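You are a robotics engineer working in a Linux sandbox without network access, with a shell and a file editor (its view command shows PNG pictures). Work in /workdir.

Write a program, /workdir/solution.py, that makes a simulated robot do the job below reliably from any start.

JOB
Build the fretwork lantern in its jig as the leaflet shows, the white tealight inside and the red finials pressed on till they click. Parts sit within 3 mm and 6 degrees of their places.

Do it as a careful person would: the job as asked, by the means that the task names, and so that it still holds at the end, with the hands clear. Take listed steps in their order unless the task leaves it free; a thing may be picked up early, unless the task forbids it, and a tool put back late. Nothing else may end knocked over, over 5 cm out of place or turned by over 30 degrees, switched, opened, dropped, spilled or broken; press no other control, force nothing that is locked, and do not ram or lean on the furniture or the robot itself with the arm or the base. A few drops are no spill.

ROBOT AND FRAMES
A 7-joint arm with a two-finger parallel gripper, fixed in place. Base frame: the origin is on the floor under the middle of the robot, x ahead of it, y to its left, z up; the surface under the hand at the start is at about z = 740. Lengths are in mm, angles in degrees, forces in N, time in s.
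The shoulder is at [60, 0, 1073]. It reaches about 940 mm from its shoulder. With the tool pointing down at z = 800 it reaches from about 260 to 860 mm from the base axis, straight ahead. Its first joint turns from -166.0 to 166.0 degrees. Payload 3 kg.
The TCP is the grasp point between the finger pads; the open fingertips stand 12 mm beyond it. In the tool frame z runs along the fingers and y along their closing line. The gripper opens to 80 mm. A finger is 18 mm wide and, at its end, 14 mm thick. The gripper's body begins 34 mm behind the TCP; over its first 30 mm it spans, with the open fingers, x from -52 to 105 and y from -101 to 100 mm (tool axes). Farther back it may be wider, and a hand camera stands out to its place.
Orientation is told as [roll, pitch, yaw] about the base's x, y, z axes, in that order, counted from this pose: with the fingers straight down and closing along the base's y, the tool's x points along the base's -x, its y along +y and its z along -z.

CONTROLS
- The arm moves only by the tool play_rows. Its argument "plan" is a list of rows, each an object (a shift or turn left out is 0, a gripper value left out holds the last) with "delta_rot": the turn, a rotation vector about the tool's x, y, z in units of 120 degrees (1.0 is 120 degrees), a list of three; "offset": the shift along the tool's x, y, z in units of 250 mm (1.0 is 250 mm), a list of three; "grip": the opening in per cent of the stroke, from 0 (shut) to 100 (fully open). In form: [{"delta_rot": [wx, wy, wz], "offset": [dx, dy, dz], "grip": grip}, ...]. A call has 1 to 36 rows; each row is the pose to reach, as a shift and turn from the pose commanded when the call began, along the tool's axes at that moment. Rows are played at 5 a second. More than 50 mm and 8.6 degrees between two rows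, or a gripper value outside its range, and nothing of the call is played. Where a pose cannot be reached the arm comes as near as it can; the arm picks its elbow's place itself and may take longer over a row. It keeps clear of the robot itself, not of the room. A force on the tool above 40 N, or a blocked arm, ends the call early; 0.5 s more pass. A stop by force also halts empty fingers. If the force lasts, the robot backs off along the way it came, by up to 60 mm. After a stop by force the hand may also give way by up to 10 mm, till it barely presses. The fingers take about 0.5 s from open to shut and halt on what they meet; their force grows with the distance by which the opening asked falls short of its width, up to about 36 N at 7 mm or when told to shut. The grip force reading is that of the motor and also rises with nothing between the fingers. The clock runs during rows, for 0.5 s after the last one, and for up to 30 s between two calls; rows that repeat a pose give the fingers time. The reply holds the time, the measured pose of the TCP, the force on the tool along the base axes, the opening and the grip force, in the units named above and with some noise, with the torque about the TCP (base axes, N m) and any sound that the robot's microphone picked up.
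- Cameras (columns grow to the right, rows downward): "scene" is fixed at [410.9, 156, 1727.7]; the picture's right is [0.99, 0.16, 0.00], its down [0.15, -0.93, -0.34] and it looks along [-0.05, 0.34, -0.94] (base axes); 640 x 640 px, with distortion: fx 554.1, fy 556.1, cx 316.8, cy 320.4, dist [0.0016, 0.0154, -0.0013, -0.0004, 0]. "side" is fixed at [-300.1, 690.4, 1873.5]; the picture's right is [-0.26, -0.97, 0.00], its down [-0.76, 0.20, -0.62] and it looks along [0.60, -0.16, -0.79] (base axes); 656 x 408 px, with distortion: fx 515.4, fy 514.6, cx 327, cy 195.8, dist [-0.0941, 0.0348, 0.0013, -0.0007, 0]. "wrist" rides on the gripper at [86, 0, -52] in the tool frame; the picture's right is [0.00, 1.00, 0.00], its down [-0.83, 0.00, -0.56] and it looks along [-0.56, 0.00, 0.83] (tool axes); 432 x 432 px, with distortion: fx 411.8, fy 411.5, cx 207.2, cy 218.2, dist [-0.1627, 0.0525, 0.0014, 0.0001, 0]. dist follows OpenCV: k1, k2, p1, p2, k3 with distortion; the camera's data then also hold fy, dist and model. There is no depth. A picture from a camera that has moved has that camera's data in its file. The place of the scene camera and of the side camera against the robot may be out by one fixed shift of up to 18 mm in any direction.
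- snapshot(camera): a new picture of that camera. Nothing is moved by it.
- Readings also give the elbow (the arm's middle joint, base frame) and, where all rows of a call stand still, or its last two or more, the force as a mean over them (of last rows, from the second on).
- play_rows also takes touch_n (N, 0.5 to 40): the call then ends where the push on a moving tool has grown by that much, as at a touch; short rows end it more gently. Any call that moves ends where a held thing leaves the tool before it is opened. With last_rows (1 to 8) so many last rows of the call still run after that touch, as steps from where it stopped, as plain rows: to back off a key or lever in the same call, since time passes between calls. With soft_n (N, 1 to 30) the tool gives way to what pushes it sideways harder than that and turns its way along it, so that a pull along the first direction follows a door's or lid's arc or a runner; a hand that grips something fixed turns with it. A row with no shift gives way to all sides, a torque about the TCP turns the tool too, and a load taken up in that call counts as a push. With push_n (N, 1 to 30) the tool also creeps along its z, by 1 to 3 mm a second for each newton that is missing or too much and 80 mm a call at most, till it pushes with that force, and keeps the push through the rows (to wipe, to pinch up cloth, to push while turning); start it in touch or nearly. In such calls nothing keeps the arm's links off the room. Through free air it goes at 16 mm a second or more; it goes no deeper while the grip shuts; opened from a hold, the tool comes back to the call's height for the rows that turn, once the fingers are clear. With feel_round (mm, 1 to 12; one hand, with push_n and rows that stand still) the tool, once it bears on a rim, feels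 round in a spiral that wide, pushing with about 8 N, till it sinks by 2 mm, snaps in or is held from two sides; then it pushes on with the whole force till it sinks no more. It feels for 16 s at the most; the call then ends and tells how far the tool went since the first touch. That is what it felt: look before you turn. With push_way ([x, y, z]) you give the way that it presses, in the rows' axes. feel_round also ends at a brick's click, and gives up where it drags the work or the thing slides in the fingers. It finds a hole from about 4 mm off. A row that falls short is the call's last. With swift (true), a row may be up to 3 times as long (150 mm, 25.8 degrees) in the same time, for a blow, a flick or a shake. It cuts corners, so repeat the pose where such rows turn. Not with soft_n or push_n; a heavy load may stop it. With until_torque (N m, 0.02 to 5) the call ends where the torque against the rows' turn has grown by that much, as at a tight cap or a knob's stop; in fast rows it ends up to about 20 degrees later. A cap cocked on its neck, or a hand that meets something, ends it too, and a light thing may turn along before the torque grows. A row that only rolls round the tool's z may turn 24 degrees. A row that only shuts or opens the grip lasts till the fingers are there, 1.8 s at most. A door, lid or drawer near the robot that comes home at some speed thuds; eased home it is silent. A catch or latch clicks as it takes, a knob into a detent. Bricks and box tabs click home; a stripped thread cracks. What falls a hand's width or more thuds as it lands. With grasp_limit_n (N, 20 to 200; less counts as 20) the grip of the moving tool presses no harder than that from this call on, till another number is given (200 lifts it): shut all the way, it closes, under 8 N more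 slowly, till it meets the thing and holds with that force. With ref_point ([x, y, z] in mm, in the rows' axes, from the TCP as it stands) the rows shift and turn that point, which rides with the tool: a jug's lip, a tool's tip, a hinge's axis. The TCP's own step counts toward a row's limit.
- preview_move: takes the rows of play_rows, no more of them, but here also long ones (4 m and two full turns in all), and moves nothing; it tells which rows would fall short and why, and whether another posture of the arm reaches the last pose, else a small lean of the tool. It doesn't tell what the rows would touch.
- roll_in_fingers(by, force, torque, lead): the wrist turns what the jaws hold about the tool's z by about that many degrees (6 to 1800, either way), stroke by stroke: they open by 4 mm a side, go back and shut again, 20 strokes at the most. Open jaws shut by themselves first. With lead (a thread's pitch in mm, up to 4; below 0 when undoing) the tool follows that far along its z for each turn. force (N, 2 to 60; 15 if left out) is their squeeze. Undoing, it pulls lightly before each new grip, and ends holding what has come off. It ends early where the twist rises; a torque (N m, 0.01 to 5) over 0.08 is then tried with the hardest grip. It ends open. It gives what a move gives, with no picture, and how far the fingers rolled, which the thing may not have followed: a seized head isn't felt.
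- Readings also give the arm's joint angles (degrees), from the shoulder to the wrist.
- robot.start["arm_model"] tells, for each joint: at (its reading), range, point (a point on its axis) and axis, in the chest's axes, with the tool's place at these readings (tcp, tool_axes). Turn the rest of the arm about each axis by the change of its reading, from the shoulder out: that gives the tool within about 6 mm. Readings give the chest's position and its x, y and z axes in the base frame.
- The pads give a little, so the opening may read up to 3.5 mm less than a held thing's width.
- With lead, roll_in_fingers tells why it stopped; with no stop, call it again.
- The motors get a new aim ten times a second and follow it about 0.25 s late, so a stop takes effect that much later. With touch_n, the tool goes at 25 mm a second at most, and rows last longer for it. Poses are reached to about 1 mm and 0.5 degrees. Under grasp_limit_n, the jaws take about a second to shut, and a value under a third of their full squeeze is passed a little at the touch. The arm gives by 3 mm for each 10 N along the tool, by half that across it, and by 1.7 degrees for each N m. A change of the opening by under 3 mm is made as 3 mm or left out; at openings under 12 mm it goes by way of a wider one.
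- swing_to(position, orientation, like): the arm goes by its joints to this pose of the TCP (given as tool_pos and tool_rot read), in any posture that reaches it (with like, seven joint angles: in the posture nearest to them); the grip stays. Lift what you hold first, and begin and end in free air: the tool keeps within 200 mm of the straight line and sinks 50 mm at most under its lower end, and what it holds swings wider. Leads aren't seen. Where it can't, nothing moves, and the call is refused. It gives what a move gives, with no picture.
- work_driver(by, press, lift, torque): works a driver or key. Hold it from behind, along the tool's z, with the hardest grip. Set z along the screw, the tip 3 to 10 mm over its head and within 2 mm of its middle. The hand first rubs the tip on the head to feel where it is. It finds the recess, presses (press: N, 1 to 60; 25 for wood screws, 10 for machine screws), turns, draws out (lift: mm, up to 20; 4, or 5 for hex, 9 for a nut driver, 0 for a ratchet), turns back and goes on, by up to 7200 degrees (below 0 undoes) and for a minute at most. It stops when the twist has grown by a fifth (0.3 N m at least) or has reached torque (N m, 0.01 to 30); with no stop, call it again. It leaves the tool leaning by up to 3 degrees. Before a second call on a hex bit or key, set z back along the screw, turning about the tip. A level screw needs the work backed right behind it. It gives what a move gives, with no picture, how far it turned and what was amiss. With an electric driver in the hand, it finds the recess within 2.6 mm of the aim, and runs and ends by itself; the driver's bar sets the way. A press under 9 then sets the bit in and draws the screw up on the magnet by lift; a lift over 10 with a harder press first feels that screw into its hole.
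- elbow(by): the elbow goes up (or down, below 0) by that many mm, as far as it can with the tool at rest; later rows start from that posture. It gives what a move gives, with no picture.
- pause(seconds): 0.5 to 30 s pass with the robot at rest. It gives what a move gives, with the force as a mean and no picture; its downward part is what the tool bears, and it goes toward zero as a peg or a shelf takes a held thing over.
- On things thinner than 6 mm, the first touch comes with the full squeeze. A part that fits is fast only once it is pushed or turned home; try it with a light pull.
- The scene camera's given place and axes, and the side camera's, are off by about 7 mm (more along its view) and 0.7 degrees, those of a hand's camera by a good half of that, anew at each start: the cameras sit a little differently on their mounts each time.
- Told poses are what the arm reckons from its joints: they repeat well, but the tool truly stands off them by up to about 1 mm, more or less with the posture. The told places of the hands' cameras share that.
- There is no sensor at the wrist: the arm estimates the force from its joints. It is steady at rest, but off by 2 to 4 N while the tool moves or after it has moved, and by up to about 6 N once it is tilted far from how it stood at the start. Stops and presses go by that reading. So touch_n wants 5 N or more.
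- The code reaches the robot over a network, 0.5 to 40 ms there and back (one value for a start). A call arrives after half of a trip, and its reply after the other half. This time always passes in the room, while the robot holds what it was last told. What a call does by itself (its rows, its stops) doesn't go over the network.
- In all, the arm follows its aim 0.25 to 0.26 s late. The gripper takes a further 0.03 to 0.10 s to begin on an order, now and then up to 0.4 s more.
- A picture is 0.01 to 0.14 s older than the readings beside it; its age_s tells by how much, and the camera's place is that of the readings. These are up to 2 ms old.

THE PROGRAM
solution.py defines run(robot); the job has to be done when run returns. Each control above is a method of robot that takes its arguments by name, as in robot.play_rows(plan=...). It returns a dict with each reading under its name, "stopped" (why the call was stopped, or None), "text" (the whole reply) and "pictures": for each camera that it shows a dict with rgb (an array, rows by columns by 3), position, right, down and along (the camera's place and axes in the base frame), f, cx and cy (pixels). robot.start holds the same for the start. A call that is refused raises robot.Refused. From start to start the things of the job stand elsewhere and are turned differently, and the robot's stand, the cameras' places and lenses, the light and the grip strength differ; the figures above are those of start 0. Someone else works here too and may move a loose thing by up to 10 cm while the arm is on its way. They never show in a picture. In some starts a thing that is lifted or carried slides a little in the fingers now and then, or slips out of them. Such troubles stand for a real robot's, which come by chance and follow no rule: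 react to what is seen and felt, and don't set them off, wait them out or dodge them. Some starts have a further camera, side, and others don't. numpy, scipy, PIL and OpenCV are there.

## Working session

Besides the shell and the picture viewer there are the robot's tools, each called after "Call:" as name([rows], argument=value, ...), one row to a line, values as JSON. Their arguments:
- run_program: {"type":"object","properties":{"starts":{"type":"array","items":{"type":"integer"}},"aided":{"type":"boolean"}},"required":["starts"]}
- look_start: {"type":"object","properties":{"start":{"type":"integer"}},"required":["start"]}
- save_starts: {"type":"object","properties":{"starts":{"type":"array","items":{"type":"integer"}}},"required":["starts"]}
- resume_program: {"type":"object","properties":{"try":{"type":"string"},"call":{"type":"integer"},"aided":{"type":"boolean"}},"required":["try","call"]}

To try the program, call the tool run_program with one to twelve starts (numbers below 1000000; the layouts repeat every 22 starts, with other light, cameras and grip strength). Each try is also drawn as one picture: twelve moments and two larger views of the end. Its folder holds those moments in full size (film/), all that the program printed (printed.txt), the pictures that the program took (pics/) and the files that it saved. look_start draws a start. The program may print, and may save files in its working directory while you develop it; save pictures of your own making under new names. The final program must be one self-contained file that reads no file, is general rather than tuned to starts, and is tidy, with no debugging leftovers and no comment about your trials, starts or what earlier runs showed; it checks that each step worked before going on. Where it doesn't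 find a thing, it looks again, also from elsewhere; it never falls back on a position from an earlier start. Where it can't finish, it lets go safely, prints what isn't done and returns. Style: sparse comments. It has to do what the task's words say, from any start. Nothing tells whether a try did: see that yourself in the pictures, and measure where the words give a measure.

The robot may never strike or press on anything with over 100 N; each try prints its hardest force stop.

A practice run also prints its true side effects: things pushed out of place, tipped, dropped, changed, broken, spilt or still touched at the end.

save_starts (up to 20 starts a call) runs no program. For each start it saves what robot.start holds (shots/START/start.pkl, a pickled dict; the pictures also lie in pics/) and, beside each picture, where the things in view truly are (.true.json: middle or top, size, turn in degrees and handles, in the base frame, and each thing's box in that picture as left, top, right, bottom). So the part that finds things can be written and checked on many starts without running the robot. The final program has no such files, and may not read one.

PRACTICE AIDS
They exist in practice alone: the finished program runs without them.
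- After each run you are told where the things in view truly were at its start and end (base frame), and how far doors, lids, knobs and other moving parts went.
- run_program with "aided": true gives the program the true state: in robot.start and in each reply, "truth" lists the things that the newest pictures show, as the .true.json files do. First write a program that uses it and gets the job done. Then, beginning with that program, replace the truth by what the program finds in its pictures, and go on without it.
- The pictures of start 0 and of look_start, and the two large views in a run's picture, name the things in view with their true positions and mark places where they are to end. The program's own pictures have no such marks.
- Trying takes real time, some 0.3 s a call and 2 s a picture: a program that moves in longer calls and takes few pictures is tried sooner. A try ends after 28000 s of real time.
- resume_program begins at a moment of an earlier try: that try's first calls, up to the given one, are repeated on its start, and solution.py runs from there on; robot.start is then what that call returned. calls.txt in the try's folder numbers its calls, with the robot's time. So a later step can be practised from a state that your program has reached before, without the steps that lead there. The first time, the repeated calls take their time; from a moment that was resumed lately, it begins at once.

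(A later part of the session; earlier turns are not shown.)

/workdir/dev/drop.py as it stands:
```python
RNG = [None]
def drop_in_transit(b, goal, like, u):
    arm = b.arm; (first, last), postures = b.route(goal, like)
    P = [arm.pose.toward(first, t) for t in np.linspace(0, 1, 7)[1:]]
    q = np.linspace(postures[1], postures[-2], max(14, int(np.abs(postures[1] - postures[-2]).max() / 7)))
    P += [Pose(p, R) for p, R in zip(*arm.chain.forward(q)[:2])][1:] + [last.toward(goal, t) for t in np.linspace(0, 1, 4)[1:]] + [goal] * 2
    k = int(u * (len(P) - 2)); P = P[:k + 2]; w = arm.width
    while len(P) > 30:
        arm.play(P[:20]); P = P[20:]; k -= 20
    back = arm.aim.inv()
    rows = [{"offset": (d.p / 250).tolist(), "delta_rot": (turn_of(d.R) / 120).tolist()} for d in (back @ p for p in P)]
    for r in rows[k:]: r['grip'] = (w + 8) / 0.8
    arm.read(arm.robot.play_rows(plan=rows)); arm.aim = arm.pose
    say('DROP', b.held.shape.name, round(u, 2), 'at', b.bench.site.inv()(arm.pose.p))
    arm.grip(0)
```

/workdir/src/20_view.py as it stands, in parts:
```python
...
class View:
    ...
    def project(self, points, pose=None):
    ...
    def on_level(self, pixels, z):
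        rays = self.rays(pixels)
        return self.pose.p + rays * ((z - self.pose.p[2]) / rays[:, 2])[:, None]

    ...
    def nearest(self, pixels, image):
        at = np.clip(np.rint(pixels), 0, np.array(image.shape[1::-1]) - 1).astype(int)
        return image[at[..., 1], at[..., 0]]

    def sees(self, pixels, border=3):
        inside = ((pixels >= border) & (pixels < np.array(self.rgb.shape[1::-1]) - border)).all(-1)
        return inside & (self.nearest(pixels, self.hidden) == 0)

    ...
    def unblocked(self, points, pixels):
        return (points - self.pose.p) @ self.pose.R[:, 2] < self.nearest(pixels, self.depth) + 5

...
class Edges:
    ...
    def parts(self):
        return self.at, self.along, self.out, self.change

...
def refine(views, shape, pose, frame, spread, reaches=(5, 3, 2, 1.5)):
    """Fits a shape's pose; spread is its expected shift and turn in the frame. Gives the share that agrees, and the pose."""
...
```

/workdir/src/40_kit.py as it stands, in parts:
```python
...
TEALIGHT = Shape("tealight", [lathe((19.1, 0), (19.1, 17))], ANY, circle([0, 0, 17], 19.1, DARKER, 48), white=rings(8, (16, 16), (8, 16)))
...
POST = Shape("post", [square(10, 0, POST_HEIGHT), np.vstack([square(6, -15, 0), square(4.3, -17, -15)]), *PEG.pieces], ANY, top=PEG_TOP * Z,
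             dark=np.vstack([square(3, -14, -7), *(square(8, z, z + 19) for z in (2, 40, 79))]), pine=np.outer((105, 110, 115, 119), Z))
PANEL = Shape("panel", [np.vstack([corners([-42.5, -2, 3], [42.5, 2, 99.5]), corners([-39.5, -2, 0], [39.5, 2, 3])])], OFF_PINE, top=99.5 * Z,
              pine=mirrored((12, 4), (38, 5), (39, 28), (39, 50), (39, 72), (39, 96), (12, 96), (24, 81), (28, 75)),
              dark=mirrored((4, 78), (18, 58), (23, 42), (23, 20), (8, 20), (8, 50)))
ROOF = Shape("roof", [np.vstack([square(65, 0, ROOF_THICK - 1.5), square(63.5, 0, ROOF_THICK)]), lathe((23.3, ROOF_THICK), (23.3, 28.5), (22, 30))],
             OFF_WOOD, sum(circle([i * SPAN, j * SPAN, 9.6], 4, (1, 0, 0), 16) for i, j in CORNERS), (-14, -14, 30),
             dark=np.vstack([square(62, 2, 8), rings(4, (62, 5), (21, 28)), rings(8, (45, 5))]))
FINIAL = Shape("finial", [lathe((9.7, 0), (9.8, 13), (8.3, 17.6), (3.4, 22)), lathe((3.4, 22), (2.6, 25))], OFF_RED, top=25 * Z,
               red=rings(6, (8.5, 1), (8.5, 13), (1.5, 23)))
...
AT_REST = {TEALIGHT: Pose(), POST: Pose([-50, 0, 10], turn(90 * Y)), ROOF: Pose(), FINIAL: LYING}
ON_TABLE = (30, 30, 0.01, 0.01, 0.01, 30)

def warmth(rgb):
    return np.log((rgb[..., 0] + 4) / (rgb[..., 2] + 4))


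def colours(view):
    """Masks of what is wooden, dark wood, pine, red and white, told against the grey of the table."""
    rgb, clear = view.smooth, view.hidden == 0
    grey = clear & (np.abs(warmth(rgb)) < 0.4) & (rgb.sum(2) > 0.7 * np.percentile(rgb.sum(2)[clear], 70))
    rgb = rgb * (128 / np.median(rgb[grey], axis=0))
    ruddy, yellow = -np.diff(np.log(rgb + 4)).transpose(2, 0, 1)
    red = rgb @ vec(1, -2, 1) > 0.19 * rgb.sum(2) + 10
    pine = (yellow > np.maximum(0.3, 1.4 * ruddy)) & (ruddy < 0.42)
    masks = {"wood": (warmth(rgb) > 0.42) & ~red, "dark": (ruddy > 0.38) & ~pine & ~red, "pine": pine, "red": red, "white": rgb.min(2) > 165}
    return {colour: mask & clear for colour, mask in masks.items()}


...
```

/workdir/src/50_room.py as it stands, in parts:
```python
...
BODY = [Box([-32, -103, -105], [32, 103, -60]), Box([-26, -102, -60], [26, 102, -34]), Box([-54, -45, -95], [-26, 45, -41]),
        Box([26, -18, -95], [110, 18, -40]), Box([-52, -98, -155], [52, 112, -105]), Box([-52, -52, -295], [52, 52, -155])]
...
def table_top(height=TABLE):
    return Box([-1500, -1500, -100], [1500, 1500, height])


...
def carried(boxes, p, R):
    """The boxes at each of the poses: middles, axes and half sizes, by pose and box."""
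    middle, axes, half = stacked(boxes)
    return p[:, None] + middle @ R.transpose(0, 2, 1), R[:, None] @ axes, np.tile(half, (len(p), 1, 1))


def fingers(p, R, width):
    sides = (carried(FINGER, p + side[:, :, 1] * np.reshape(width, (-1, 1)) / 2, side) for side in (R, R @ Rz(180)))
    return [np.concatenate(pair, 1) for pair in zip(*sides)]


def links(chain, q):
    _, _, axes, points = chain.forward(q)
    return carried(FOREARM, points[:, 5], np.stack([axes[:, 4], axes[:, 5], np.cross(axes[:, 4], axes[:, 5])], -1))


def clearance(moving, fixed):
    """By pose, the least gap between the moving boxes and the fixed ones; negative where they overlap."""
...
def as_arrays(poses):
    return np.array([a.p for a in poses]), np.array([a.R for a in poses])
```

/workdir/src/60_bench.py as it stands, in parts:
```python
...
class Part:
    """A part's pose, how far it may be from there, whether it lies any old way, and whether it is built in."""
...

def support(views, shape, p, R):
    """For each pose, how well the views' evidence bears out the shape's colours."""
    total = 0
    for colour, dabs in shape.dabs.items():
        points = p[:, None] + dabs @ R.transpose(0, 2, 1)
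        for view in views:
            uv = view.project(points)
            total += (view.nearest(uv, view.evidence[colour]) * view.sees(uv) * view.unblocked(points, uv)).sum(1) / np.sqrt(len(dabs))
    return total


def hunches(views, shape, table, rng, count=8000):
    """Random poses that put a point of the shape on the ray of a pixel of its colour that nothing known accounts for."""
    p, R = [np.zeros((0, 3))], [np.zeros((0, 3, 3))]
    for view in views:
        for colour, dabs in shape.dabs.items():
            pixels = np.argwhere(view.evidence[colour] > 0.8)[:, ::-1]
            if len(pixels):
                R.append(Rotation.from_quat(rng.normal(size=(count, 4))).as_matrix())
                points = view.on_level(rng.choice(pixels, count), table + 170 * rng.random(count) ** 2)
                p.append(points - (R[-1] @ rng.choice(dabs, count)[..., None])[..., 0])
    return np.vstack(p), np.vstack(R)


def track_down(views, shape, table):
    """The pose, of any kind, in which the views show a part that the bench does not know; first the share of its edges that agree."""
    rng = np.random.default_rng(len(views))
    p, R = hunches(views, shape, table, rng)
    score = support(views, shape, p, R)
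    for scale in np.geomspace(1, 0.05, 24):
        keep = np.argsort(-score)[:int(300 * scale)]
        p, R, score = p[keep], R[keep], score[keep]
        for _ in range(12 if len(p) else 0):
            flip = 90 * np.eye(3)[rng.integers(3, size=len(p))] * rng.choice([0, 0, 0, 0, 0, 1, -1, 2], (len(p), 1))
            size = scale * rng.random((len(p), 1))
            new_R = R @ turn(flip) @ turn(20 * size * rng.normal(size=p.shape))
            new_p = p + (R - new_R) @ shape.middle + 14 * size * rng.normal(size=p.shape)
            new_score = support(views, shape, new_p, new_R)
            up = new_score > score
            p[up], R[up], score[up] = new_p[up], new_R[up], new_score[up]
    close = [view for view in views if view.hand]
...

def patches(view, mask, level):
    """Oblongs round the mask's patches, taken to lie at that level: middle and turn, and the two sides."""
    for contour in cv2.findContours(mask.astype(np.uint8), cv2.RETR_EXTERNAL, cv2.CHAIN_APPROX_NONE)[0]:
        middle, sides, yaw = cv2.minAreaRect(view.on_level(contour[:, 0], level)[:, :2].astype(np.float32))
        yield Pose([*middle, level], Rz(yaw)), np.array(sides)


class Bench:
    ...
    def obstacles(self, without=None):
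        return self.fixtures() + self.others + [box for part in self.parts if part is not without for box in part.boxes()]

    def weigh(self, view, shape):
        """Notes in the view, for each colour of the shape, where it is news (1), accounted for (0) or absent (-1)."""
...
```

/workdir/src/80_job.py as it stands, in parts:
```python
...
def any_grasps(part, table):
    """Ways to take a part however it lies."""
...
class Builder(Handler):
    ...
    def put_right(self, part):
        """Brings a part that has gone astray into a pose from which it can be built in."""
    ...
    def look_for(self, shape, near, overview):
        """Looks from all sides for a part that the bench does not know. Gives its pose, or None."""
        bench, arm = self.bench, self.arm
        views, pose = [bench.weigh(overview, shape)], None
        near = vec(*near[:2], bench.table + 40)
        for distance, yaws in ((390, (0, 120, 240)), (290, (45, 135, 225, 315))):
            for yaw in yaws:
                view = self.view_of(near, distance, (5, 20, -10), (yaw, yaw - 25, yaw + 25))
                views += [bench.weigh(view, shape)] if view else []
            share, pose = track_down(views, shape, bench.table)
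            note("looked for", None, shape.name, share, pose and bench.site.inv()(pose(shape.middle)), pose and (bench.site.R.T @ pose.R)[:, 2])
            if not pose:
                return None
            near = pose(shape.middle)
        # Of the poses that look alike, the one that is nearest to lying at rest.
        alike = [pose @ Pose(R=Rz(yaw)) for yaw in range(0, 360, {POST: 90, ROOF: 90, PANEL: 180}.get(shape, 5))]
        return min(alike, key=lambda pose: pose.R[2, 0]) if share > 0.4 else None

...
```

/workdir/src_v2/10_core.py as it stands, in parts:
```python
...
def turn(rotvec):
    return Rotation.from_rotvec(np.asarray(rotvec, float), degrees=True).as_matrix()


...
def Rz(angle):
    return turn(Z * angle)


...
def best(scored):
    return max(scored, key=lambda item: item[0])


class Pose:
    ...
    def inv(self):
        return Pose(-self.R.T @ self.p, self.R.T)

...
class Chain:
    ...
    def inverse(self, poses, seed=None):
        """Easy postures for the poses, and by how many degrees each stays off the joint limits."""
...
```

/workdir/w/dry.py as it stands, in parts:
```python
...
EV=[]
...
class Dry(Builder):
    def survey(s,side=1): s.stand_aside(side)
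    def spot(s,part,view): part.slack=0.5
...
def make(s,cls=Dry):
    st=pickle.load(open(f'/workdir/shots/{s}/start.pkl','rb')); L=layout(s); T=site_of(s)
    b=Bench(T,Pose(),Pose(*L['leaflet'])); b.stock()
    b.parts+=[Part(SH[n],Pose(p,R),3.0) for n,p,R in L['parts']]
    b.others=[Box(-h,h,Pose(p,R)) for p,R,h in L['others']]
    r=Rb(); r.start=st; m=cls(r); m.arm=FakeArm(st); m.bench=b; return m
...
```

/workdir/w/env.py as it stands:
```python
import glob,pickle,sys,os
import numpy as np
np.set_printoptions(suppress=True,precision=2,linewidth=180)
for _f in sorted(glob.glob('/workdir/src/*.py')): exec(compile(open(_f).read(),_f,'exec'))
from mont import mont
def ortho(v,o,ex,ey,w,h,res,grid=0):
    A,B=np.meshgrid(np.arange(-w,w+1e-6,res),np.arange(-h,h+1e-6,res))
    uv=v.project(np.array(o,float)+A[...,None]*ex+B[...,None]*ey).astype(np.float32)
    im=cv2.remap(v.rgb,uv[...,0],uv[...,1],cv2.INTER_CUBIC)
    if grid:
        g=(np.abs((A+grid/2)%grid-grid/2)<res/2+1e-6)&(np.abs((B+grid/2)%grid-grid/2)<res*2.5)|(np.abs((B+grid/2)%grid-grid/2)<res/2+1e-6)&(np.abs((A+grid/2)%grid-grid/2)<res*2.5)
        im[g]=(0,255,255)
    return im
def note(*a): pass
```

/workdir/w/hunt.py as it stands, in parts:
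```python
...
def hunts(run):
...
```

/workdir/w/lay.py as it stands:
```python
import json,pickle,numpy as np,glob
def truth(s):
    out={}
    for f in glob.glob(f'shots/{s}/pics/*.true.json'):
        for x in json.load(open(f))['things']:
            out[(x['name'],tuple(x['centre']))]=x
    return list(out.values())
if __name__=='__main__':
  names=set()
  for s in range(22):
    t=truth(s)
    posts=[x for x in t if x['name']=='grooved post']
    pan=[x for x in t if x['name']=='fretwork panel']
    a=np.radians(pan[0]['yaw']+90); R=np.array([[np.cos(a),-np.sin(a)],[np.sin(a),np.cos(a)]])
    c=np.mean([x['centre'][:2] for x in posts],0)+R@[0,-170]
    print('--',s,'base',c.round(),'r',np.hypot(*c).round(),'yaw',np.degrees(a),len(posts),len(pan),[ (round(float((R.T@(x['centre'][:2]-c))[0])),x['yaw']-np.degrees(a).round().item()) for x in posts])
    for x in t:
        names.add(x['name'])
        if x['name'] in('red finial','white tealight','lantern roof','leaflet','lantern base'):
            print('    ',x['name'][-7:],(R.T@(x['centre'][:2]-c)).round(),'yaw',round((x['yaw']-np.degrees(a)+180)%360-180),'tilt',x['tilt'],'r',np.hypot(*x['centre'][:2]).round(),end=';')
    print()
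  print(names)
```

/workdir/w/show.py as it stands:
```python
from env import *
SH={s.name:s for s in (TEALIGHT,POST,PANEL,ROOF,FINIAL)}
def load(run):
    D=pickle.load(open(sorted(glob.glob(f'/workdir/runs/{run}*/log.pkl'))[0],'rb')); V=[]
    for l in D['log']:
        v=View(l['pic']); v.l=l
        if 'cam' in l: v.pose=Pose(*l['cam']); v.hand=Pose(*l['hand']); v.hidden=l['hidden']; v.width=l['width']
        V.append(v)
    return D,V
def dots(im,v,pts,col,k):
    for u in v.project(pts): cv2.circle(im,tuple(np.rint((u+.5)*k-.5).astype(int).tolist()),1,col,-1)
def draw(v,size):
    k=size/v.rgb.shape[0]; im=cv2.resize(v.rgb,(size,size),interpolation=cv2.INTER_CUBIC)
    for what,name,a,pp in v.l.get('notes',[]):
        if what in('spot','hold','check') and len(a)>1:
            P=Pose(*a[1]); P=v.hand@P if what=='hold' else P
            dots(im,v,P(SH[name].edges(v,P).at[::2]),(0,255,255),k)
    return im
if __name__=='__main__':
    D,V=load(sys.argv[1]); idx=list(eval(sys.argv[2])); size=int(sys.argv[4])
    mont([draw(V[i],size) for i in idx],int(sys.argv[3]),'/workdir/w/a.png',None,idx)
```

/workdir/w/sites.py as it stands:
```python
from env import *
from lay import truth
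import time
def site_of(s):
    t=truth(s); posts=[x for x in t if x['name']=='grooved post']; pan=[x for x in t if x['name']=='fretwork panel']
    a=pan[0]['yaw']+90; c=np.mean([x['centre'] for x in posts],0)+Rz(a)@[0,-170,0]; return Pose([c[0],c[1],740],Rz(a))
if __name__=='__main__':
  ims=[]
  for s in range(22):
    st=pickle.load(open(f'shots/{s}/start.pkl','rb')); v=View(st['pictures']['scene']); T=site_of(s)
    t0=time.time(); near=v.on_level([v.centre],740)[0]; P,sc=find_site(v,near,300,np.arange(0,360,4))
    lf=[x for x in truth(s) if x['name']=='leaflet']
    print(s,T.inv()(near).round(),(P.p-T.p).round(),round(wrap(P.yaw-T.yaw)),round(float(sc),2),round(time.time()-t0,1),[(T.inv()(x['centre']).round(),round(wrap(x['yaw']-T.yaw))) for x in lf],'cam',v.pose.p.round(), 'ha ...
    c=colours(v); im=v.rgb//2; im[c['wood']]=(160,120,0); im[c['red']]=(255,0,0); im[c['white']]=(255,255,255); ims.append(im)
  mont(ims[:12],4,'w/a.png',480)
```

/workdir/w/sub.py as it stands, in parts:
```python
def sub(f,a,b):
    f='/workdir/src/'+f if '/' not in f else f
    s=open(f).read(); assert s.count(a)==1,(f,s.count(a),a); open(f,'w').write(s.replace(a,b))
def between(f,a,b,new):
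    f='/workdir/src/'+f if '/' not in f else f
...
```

```bash
cd /workdir/w && python3 - <<'EOF'
from sub import *
sub('40_kit.py','''    masks = {"wood": (warmth(rgb) > 0.42) & ~red, "dark": (ruddy > 0.38) & ~pine & ~red, "pine": pine, "red": red, "white": rgb.min(2) > 165}
''','''    white = (rgb.min(2) > 165) | ((rgb[..., 0] > 140) & (np.abs(warmth(rgb) - 0.16) < 0.09))
    masks = {"wood": (warmth(rgb) > 0.42) & ~red, "dark": (ruddy > 0.38) & ~pine & ~red, "pine": pine, "red": red, "white": white}
''')
between('60_bench.py','def support(','def patches(','''def support(views, shape, p, R):
    """For each pose, how well the views' evidence bears out the shape's colours."""
    total = STEADY.get(shape, 0) * (R[:, 2, 2] - 1)
    for colour, dabs in shape.dabs.items():
        points = p[:, None] + dabs @ R.transpose(0, 2, 1)
        for view in views:
            uv = view.project(points)
            total += (view.nearest(uv, view.evidence[colour]) * view.sees(uv) * view.unblocked(points, uv)).sum(1) / np.sqrt(len(dabs))
    return total


def hunches(views, shape, site, rng, count=8000):
    """Random poses that put a point of the shape on the ray of a pixel of its colour that nothing known accounts for."""
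    p, R = [np.zeros((0, 3))], [np.zeros((0, 3, 3))]
    for view in views:
        for colour, dabs in shape.dabs.items():
            pixels = np.argwhere(view.evidence[colour] > 0.8)[:, ::-1]
            pixels = pixels[np.linalg.norm(view.on_level(pixels, site.p[2]) - site.p, axis=1) < 520] if len(pixels) else pixels
            if len(pixels):
                tumble = 0.12 if shape in STEADY else 1
                R.append(Rotation.from_quat(rng.normal(size=(count, 4)) * (tumble, tumble, 1, 1)).as_matrix())
                points = view.on_level(rng.choice(pixels, count), site.p[2] + 170 * rng.random(count) ** 2)
                p.append(points - (R[-1] @ rng.choice(dabs, count)[..., None])[..., 0])
    return np.vstack(p), np.vstack(R)


def track_down(views, shape, site, guesses):
    """The pose, of any kind, in which the views show a part that the bench does not know; first the share of its edges that agree."""
    rng = np.random.default_rng(len(views))
    p, R = hunches(views, shape, site, rng)
    score = support(views, shape, p, R)
    for scale in np.geomspace(1, 0.05, 24):
        keep = np.argsort(-score)[:int(300 * scale)]
        p, R, score = p[keep], R[keep], score[keep]
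        for _ in range(12 if len(p) else 0):
            flip = 90 * np.eye(3)[rng.integers(3, size=len(p))] * rng.choice([0, 0, 0, 0, 0, 1, -1, 2], (len(p), 1))
            size = scale * rng.random((len(p), 1))
            new_R = R @ turn(flip) @ turn(20 * size * rng.normal(size=p.shape))
            new_p = p + (R - new_R) @ shape.middle + 14 * size * rng.normal(size=p.shape)
            new_score = support(views, shape, new_p, new_R)
            up = new_score > score
            p[up], R[up], score[up] = new_p[up], new_R[up], new_score[up]
    close = [view for view in views if view.hand]
    starts = [Pose(p[i], R[i] @ Rz(roll)) for i in np.argsort(-score)[:3] if score[i] > 0 for roll in ((0, 30, 60) if shape is POST else [0])]
    fits = [refine(close, shape, pose, Pose(pose(shape.middle)), (5, 5, 5, 6, 6, 6), (6, 4, 2.5, 1.5)) for pose in starts + guesses]
    note("tracked", None, -np.sort(-score)[:3], np.array([share for share, _ in fits]))
    return best(fits + [(0, None)])


''')
sub('40_kit.py','ON_TABLE = (30,','STEADY = {TEALIGHT: 30, ROOF: 10}\nON_TABLE = (30,')
sub('80_job.py','track_down(views, shape, bench.table)','track_down(views, shape, bench.site, [pose] if pose else [])')
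sub('80_job.py','if share > 0.4 else None','if share > 0.55 else None')
EOF
cat > hunt2.py <<'EOF'
from hunt import *
import time, multiprocessing as mp
OUT=[]
import env
def note(what,part,*a): OUT.append(a)
env.note=note
def job(r):
    res=[]
    for k,(b,shape,views,t,i) in enumerate(hunts(r)):
        if len(sys.argv)>2 and shape.name not in sys.argv[2]: continue
        for v in views: b.weigh(v,shape)
        pose=None; s=f'{r[:11]} {k} {shape.name} n{len(views)} true {b.site.inv()(t["centre"]).round() if t else None} {t and t["tilt"]}'
        for vs in (views[:4],views):
            t0=time.time(); share,pose=track_down(vs,shape,b.site,[pose] if pose else [])
            if pose and t: s+=f' | sc {OUT[-1][0][0]:.0f} sh {share:.2f} err {np.linalg.norm(np.array(t["centre"])-pose(shape.middle+(2.5*Z if shape is POST else 0))):.1f} tilt {np.degrees(np.arccos(pose.R[2,2])):.0f} {time.time()-t0:.0f}s'
            else: s+=f' | none {share:.2f}'
        res.append(s)
    return res
if __name__=='__main__':
    runs=[os.path.basename(d)+'/' for d in sorted(glob.glob('/workdir/runs/'+sys.argv[1]))]
    with mp.Pool(os.cpu_count()) as P:
        for res in P.imap(job,runs):
            for s in res: print(s,flush=True)
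EOF
sed -i "s#runs/{run}\*/log.pkl#runs/{run}{\"\" if run.endswith(\"/\") else \"*/\"}log.pkl#" show.py; grep -n "log.pkl" show.py; nproc; OMP_NUM_THREADS=1 python3 hunt2.py '018_*' 2>&1 | cut -c1-170
```

```text
4:    D=pickle.load(open(sorted(glob.glob(f'/workdir/runs/{run}{"" if run.endswith("/") else "*/"}log.pkl'))[0],'rb')); V=[]
2
018_start0/ 0 tealight n8 true [  -9. -317.    9.] 0 | sc 16 sh 0.77 err 2.7 tilt 2 1s | sc 32 sh 0.73 err 2.5 tilt 5 3s
018_start0/ 1 post n8 true [120. 114.  10.] 90 | sc 21 sh 0.93 err 0.8 tilt 90 3s | sc 27 sh 0.93 err 0.9 tilt 90 11s
018_start0/ 2 post n8 true [34. 19. 32.] 90 | sc 13 sh 0.86 err 1.3 tilt 90 3s | sc 25 sh 0.88 err 0.8 tilt 90 12s
018_start0/ 3 post n8 true [ 83. 171.  75.] 0 | sc 15 sh 0.93 err 1.6 tilt 0 3s | sc 39 sh 0.93 err 1.5 tilt 0 12s
018_start0/ 4 post n8 true [49. 48. 74.] 0 | sc 14 sh 0.90 err 1.0 tilt 0 4s | sc 29 sh 0.88 err 0.9 tilt 0 12s
018_start1/ 0 tealight n4 true [ 144. -345.    9.] 0 | sc 12 sh 0.81 err 1.8 tilt 5 1s | sc 12 sh 0.81 err 1.8 tilt 5 1s
018_start12 0 tealight n8 true [  5. -24.  30.] 0 | sc 16 sh 0.93 err 1.4 tilt 1 1s | sc 32 sh 0.90 err 1.4 tilt 1 3s
018_start13 0 post n8 true [132.  61.  27.] 72 | sc 14 sh 0.90 err 0.5 tilt 72 4s | sc 21 sh 0.90 err 0.5 tilt 72 10s
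018_start13 1 post n8 true [-175.    6.   11.] 90 | sc 28 sh 0.97 err 0.7 tilt 90 3s | sc 58 sh 0.97 err 0.6 tilt 90 12s
018_start13 2 post n8 true [-171.  -86.   11.] 90 | sc 27 sh 0.97 err 0.6 tilt 90 4s | sc 57 sh 0.97 err 0.5 tilt 90 12s
018_start13 3 post n8 true [  5. -28.  41.] 102 | sc 9 sh 0.64 err 11.0 tilt 97 4s | sc 20 sh 0.84 err 0.9 tilt 102 14s
018_start13 4 post n8 true [38. 77. 82.] 0 | sc 25 sh 0.87 err 0.5 tilt 0 3s | sc 51 sh 0.85 err 0.5 tilt 0 14s
018_start14 0 tealight n8 true [ -11. -191.    8.] 0 | sc 16 sh 0.86 err 1.3 tilt 1 1s | sc 32 sh 0.72 err 2.4 tilt 4 3s
018_start14 1 post n8 true [131.   6.  43.] 70 | sc 14 sh 0.89 err 0.5 tilt 69 3s | sc 21 sh 0.89 err 0.6 tilt 69 10s
018_start15 0 tealight n8 true [  17. -170.    7.] 0 | sc 16 sh 0.78 err 0.5 tilt 2 1s | sc 32 sh 0.72 err 1.3 tilt 3 4s
018_start15 1 post n8 true [ 84. 170.  74.] 0 | sc 20 sh 0.92 err 0.5 tilt 0 4s | sc 30 sh 0.89 err 0.5 tilt 0 12s
018_start15 2 post n8 true [ 28. 170.  74.] 0 | sc 22 sh 0.90 err 0.7 tilt 0 4s | sc 47 sh 0.89 err 0.5 tilt 0 12s
018_start15 3 post n8 true [ 31. 120.   9.] 90 | sc 28 sh 0.96 err 1.6 tilt 90 3s | sc 53 sh 0.91 err 0.9 tilt 90 12s
018_start16 0 post n8 true [76. 17. 81.] 0 | sc 25 sh 0.83 err 0.8 tilt 0 4s | sc 46 sh 0.84 err 0.4 tilt 0 12s
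018_start16 1 post n8 true [ 27. 171.  75.] 0 | sc 24 sh 0.91 err 1.1 tilt 0 4s | sc 50 sh 0.88 err 0.9 tilt 0 13s
018_start16 2 post n8 true [-25. 111.  10.] 90 | sc 30 sh 0.98 err 0.8 tilt 90 4s | sc 56 sh 0.97 err 0.6 tilt 90 11s
018_start2/ 0 tealight n8 true [ 0. -0. 23.] 0 | sc 16 sh 1.00 err 0.4 tilt 2 1s | sc 32 sh 0.98 err 0.6 tilt 1 3s
018_start3/ 0 tealight n7 true [ 202. -246.   10.] 0 | sc 16 sh 0.86 err 2.4 tilt 5 1s | sc 26 sh 0.78 err 2.5 tilt 5 3s
018_start3/ 1 post n8 true [  6. 107.  11.] 90 | sc 26 sh 0.94 err 0.2 tilt 90 3s | sc 53 sh 0.91 err 0.4 tilt 90 11s
018_start5/ 0 tealight n8 true [-10. -62.  30.] 0 | sc 16 sh 0.87 err 1.0 tilt 0 1s | sc 32 sh 0.84 err 1.1 tilt 1 3s
```

```bash
cd /workdir/w && sed -i 's/def survey(s,side=1): s.stand_aside(side)/def survey(s,side=1,tidy=True): s.stand_aside(side)/' dry.py && cat > hard.py <<'EOF'
from hunt import *
import dry, time
def setup(run,k):
    b,shape,views,t,i=hunts(run)[k]
    for v in views: b.weigh(v,shape)
    share,pose=track_down(views[:4],shape,b.site,[]); share,pose=track_down(views,shape,b.site,[pose])
    s=int(run.split('start')[1].strip('/'))%22
    m=dry.make(s); m.bench=b; part=Part(shape,pose,1.0,True); b.parts.append(part)
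    return m,part,views
def why(m,part):
    G=any_grasps(part,m.bench.table); obs=m.bench.obstacles(part); print(len(G),'grasps')
    if not G: return
    p,R=as_arrays([g.pose for g in G]); T=table_top(m.bench.table)
    tips=clearance(fingers(p,R,[g.opening for g in G]),obs); body=clearance(carried(BODY,p,R),obs+[T])
    q,spare=m.arm.chain.inverse([g.pose for g in G]); wr=clearance(links(m.arm.chain,q),obs+[T])
    ok=np.array([tips>0.8,body>2.5,spare>4,wr>5]); print(ok.sum(1),'both',ok[:2].all(0).sum(),'all',ok.all(0).sum())
    for i in np.argsort(-np.minimum(tips-0.8,body-2.5))[:6]: print(m.bench.site.inv()(p[i]).round(),(m.bench.site.R.T@R[i])[:,2].round(2),(m.bench.site.R.T@R[i])[:,0].round(2),tips[i].round(1),body[i].round(1),spare[i].round(),wr[i].round())
if __name__=='__main__':
    for run,k in eval(sys.argv[1]):
        m,part,views=setup(run,k); print(run,k,m.bench.leaflet.p); why(m,part)
        dry.EV.clear()
        try: m.put_right(part); print('ok',dry.EV)
        except Trouble as e: print(e,dry.EV)
EOF
python3 hard.py "[('018_start14/',1),('018_start3/',1)]"
```

```text
Traceback (most recent call last):
  File "/workdir/w/hard.py", line 20, in <module>
    m,part,views=setup(run,k); print(run,k,m.bench.leaflet.p); why(m,part)
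                 ~~~~~^^^^^^^
  File "/workdir/w/hard.py", line 8, in setup
    m=dry.make(s); m.bench=b; part=Part(shape,pose,1.0,True); b.parts.append(part)
  File "/workdir/w/dry.py", line 61, in make
    st=pickle.load(open(f'/workdir/shots/{s}/start.pkl','rb')); L=layout(s); T=site_of(s)
                                                                               ~~~~~~~^^^
  File "/workdir/w/sites.py", line 6, in site_of
    a=pan[0]['yaw']+90; c=np.mean([x['centre'] for x in posts],0)+Rz(a)@[0,-170,0]; return Pose([c[0],c[1],740],Rz(a))
      ~~~^^^
IndexError: list index out of range
```

```bash
cd /workdir/w && cat sites.py; ls cache ../shots | head -60 | tr '\n' ' '; python3 - <<'EOF'
import json
print([ (t['name']) for t in json.load(open('/workdir/shots/14/pics/000_scene.true.json'))][:20]) if __import__('os').path.exists('/workdir/shots/14/pics/000_scene.true.json') else print(__import__('os').listdir('/workdir/shots/14/pics'))
EOF
```

```text
from env import *
from lay import truth
import time
def site_of(s):
    t=truth(s); posts=[x for x in t if x['name']=='grooved post']; pan=[x for x in t if x['name']=='fretwork panel']
    a=pan[0]['yaw']+90; c=np.mean([x['centre'] for x in posts],0)+Rz(a)@[0,-170,0]; return Pose([c[0],c[1],740],Rz(a))
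if __name__=='__main__':
  ims=[]
  for s in range(22):
    st=pickle.load(open(f'shots/{s}/start.pkl','rb')); v=View(st['pictures']['scene']); T=site_of(s)
    t0=time.time(); near=v.on_level([v.centre],740)[0]; P,sc=find_site(v,near,300,np.arange(0,360,4))
    lf=[x for x in truth(s) if x['name']=='leaflet']
    print(s,T.inv()(near).round(),(P.p-T.p).round(),round(wrap(P.yaw-T.yaw)),round(float(sc),2),round(time.time()-t0,1),[(T.inv()(x['centre']).round(),round(wrap(x['yaw']-T.yaw))) for x in lf],'cam',v.pose.p.round(), 'hand',np.round(st['tool_pos']))
    c=colours(v); im=v.rgb//2; im[c['wood']]=(160,120,0); im[c['red']]=(255,0,0); im[c['white']]=(255,255,255); ims.append(im)
  mont(ims[:12],4,'w/a.png',480)
../shots: 0 1 10 11 12 13 14 15 16 17 18 19 2 20 21 3 4 5 6 7 8 9  cache: far0.pkl far11.pkl lay0.pkl lay1.pkl lay10.pkl lay11.pkl lay12.pkl lay13.pkl lay14.pkl lay15.pkl lay16.pkl lay17.pkl lay18.pkl lay19.pkl lay2.pkl lay20.pkl lay21.pkl lay3.pkl lay4.pkl lay5.pkl lay6.pkl lay7.pkl lay8.pkl lay9.pkl Traceback (most recent call last):
  File "<stdin>", line 2, in <module>
TypeError: string indices must be integers, not 'str'
```

```bash
cd /workdir && python3 w/hard.py "[('018_start14/',1),('018_start3/',1)]"
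```

```text
018_start14/ 1 [168.71 134.86  -0.  ]
356 grasps
[227  34 260 174] both 31 all 5
[116.   9.  43.] [ 0.08 -0.54 -0.84] [-0.98  0.12 -0.17] 29.1 14.1 44.0 -5.0
[116.   9.  43.] [ 0.08 -0.54 -0.84] [-0.98  0.12 -0.17] 29.1 14.1 44.0 -5.0
[115.   7.  40.] [ 0.08 -0.54 -0.84] [-0.98  0.12 -0.17] 27.7 11.1 44.0 -5.0
[115.   7.  40.] [ 0.08 -0.54 -0.84] [-0.98  0.12 -0.17] 27.7 11.1 44.0 -5.0
[115.   6.  37.] [ 0.08 -0.54 -0.84] [-0.98  0.12 -0.17] 26.3 8.1 44.0 -6.0
[115.   6.  37.] [ 0.08 -0.54 -0.84] [-0.98  0.12 -0.17] 26.3 8.1 44.0 -6.0
the post lies where it cannot be taken ['[1:(129,6) NO]']
018_start3/ 1 [168.13  33.27  -0.  ]
150 grasps
[  5   0 132 144] both 0 all 0
[ 47. 117.  17.] [-0.54 -0.14 -0.83] [-0.81 -0.2   0.56] -5.4 -10.4 -1.0 36.0
[ 47. 117.  17.] [-0.54 -0.14 -0.83] [-0.81 -0.2   0.56] -2.5 -10.4 -1.0 36.0
[ 47. 117.  17.] [-0.54 -0.14 -0.83] [ 0.81  0.2  -0.56] -2.5 -13.9 -1.0 36.0
[ 47. 117.  17.] [-0.54 -0.14 -0.83] [ 0.81  0.2  -0.56] -5.4 -13.9 -1.0 36.0
[ 47. 117.  17.] [-0.37 -0.1  -0.92] [ 0.9   0.23 -0.38] -2.2 -18.7 31.0 39.0
[ 47. 117.  17.] [-0.37 -0.1  -0.92] [ 0.9   0.23 -0.38] -3.1 -18.7 31.0 39.0
the post lies where it cannot be taken ['[1:(9,108) NO]']
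```

```bash
cd /workdir && cat > dev/p2.py <<'EOF'
UPTO = 6
def DROPS(rng, U):
    if rng.random() < 0.67:
        k = rng.integers(4)
        return {PANEL: [None] * k + [U(), None, U()]}
    return {FINIAL: [None, U(), U(), None, U()], ROOF: [U()]}
EOF
./mk dev/drop.py dev/e9.py dev/p2.py
```

```text
1617 solution.py
```

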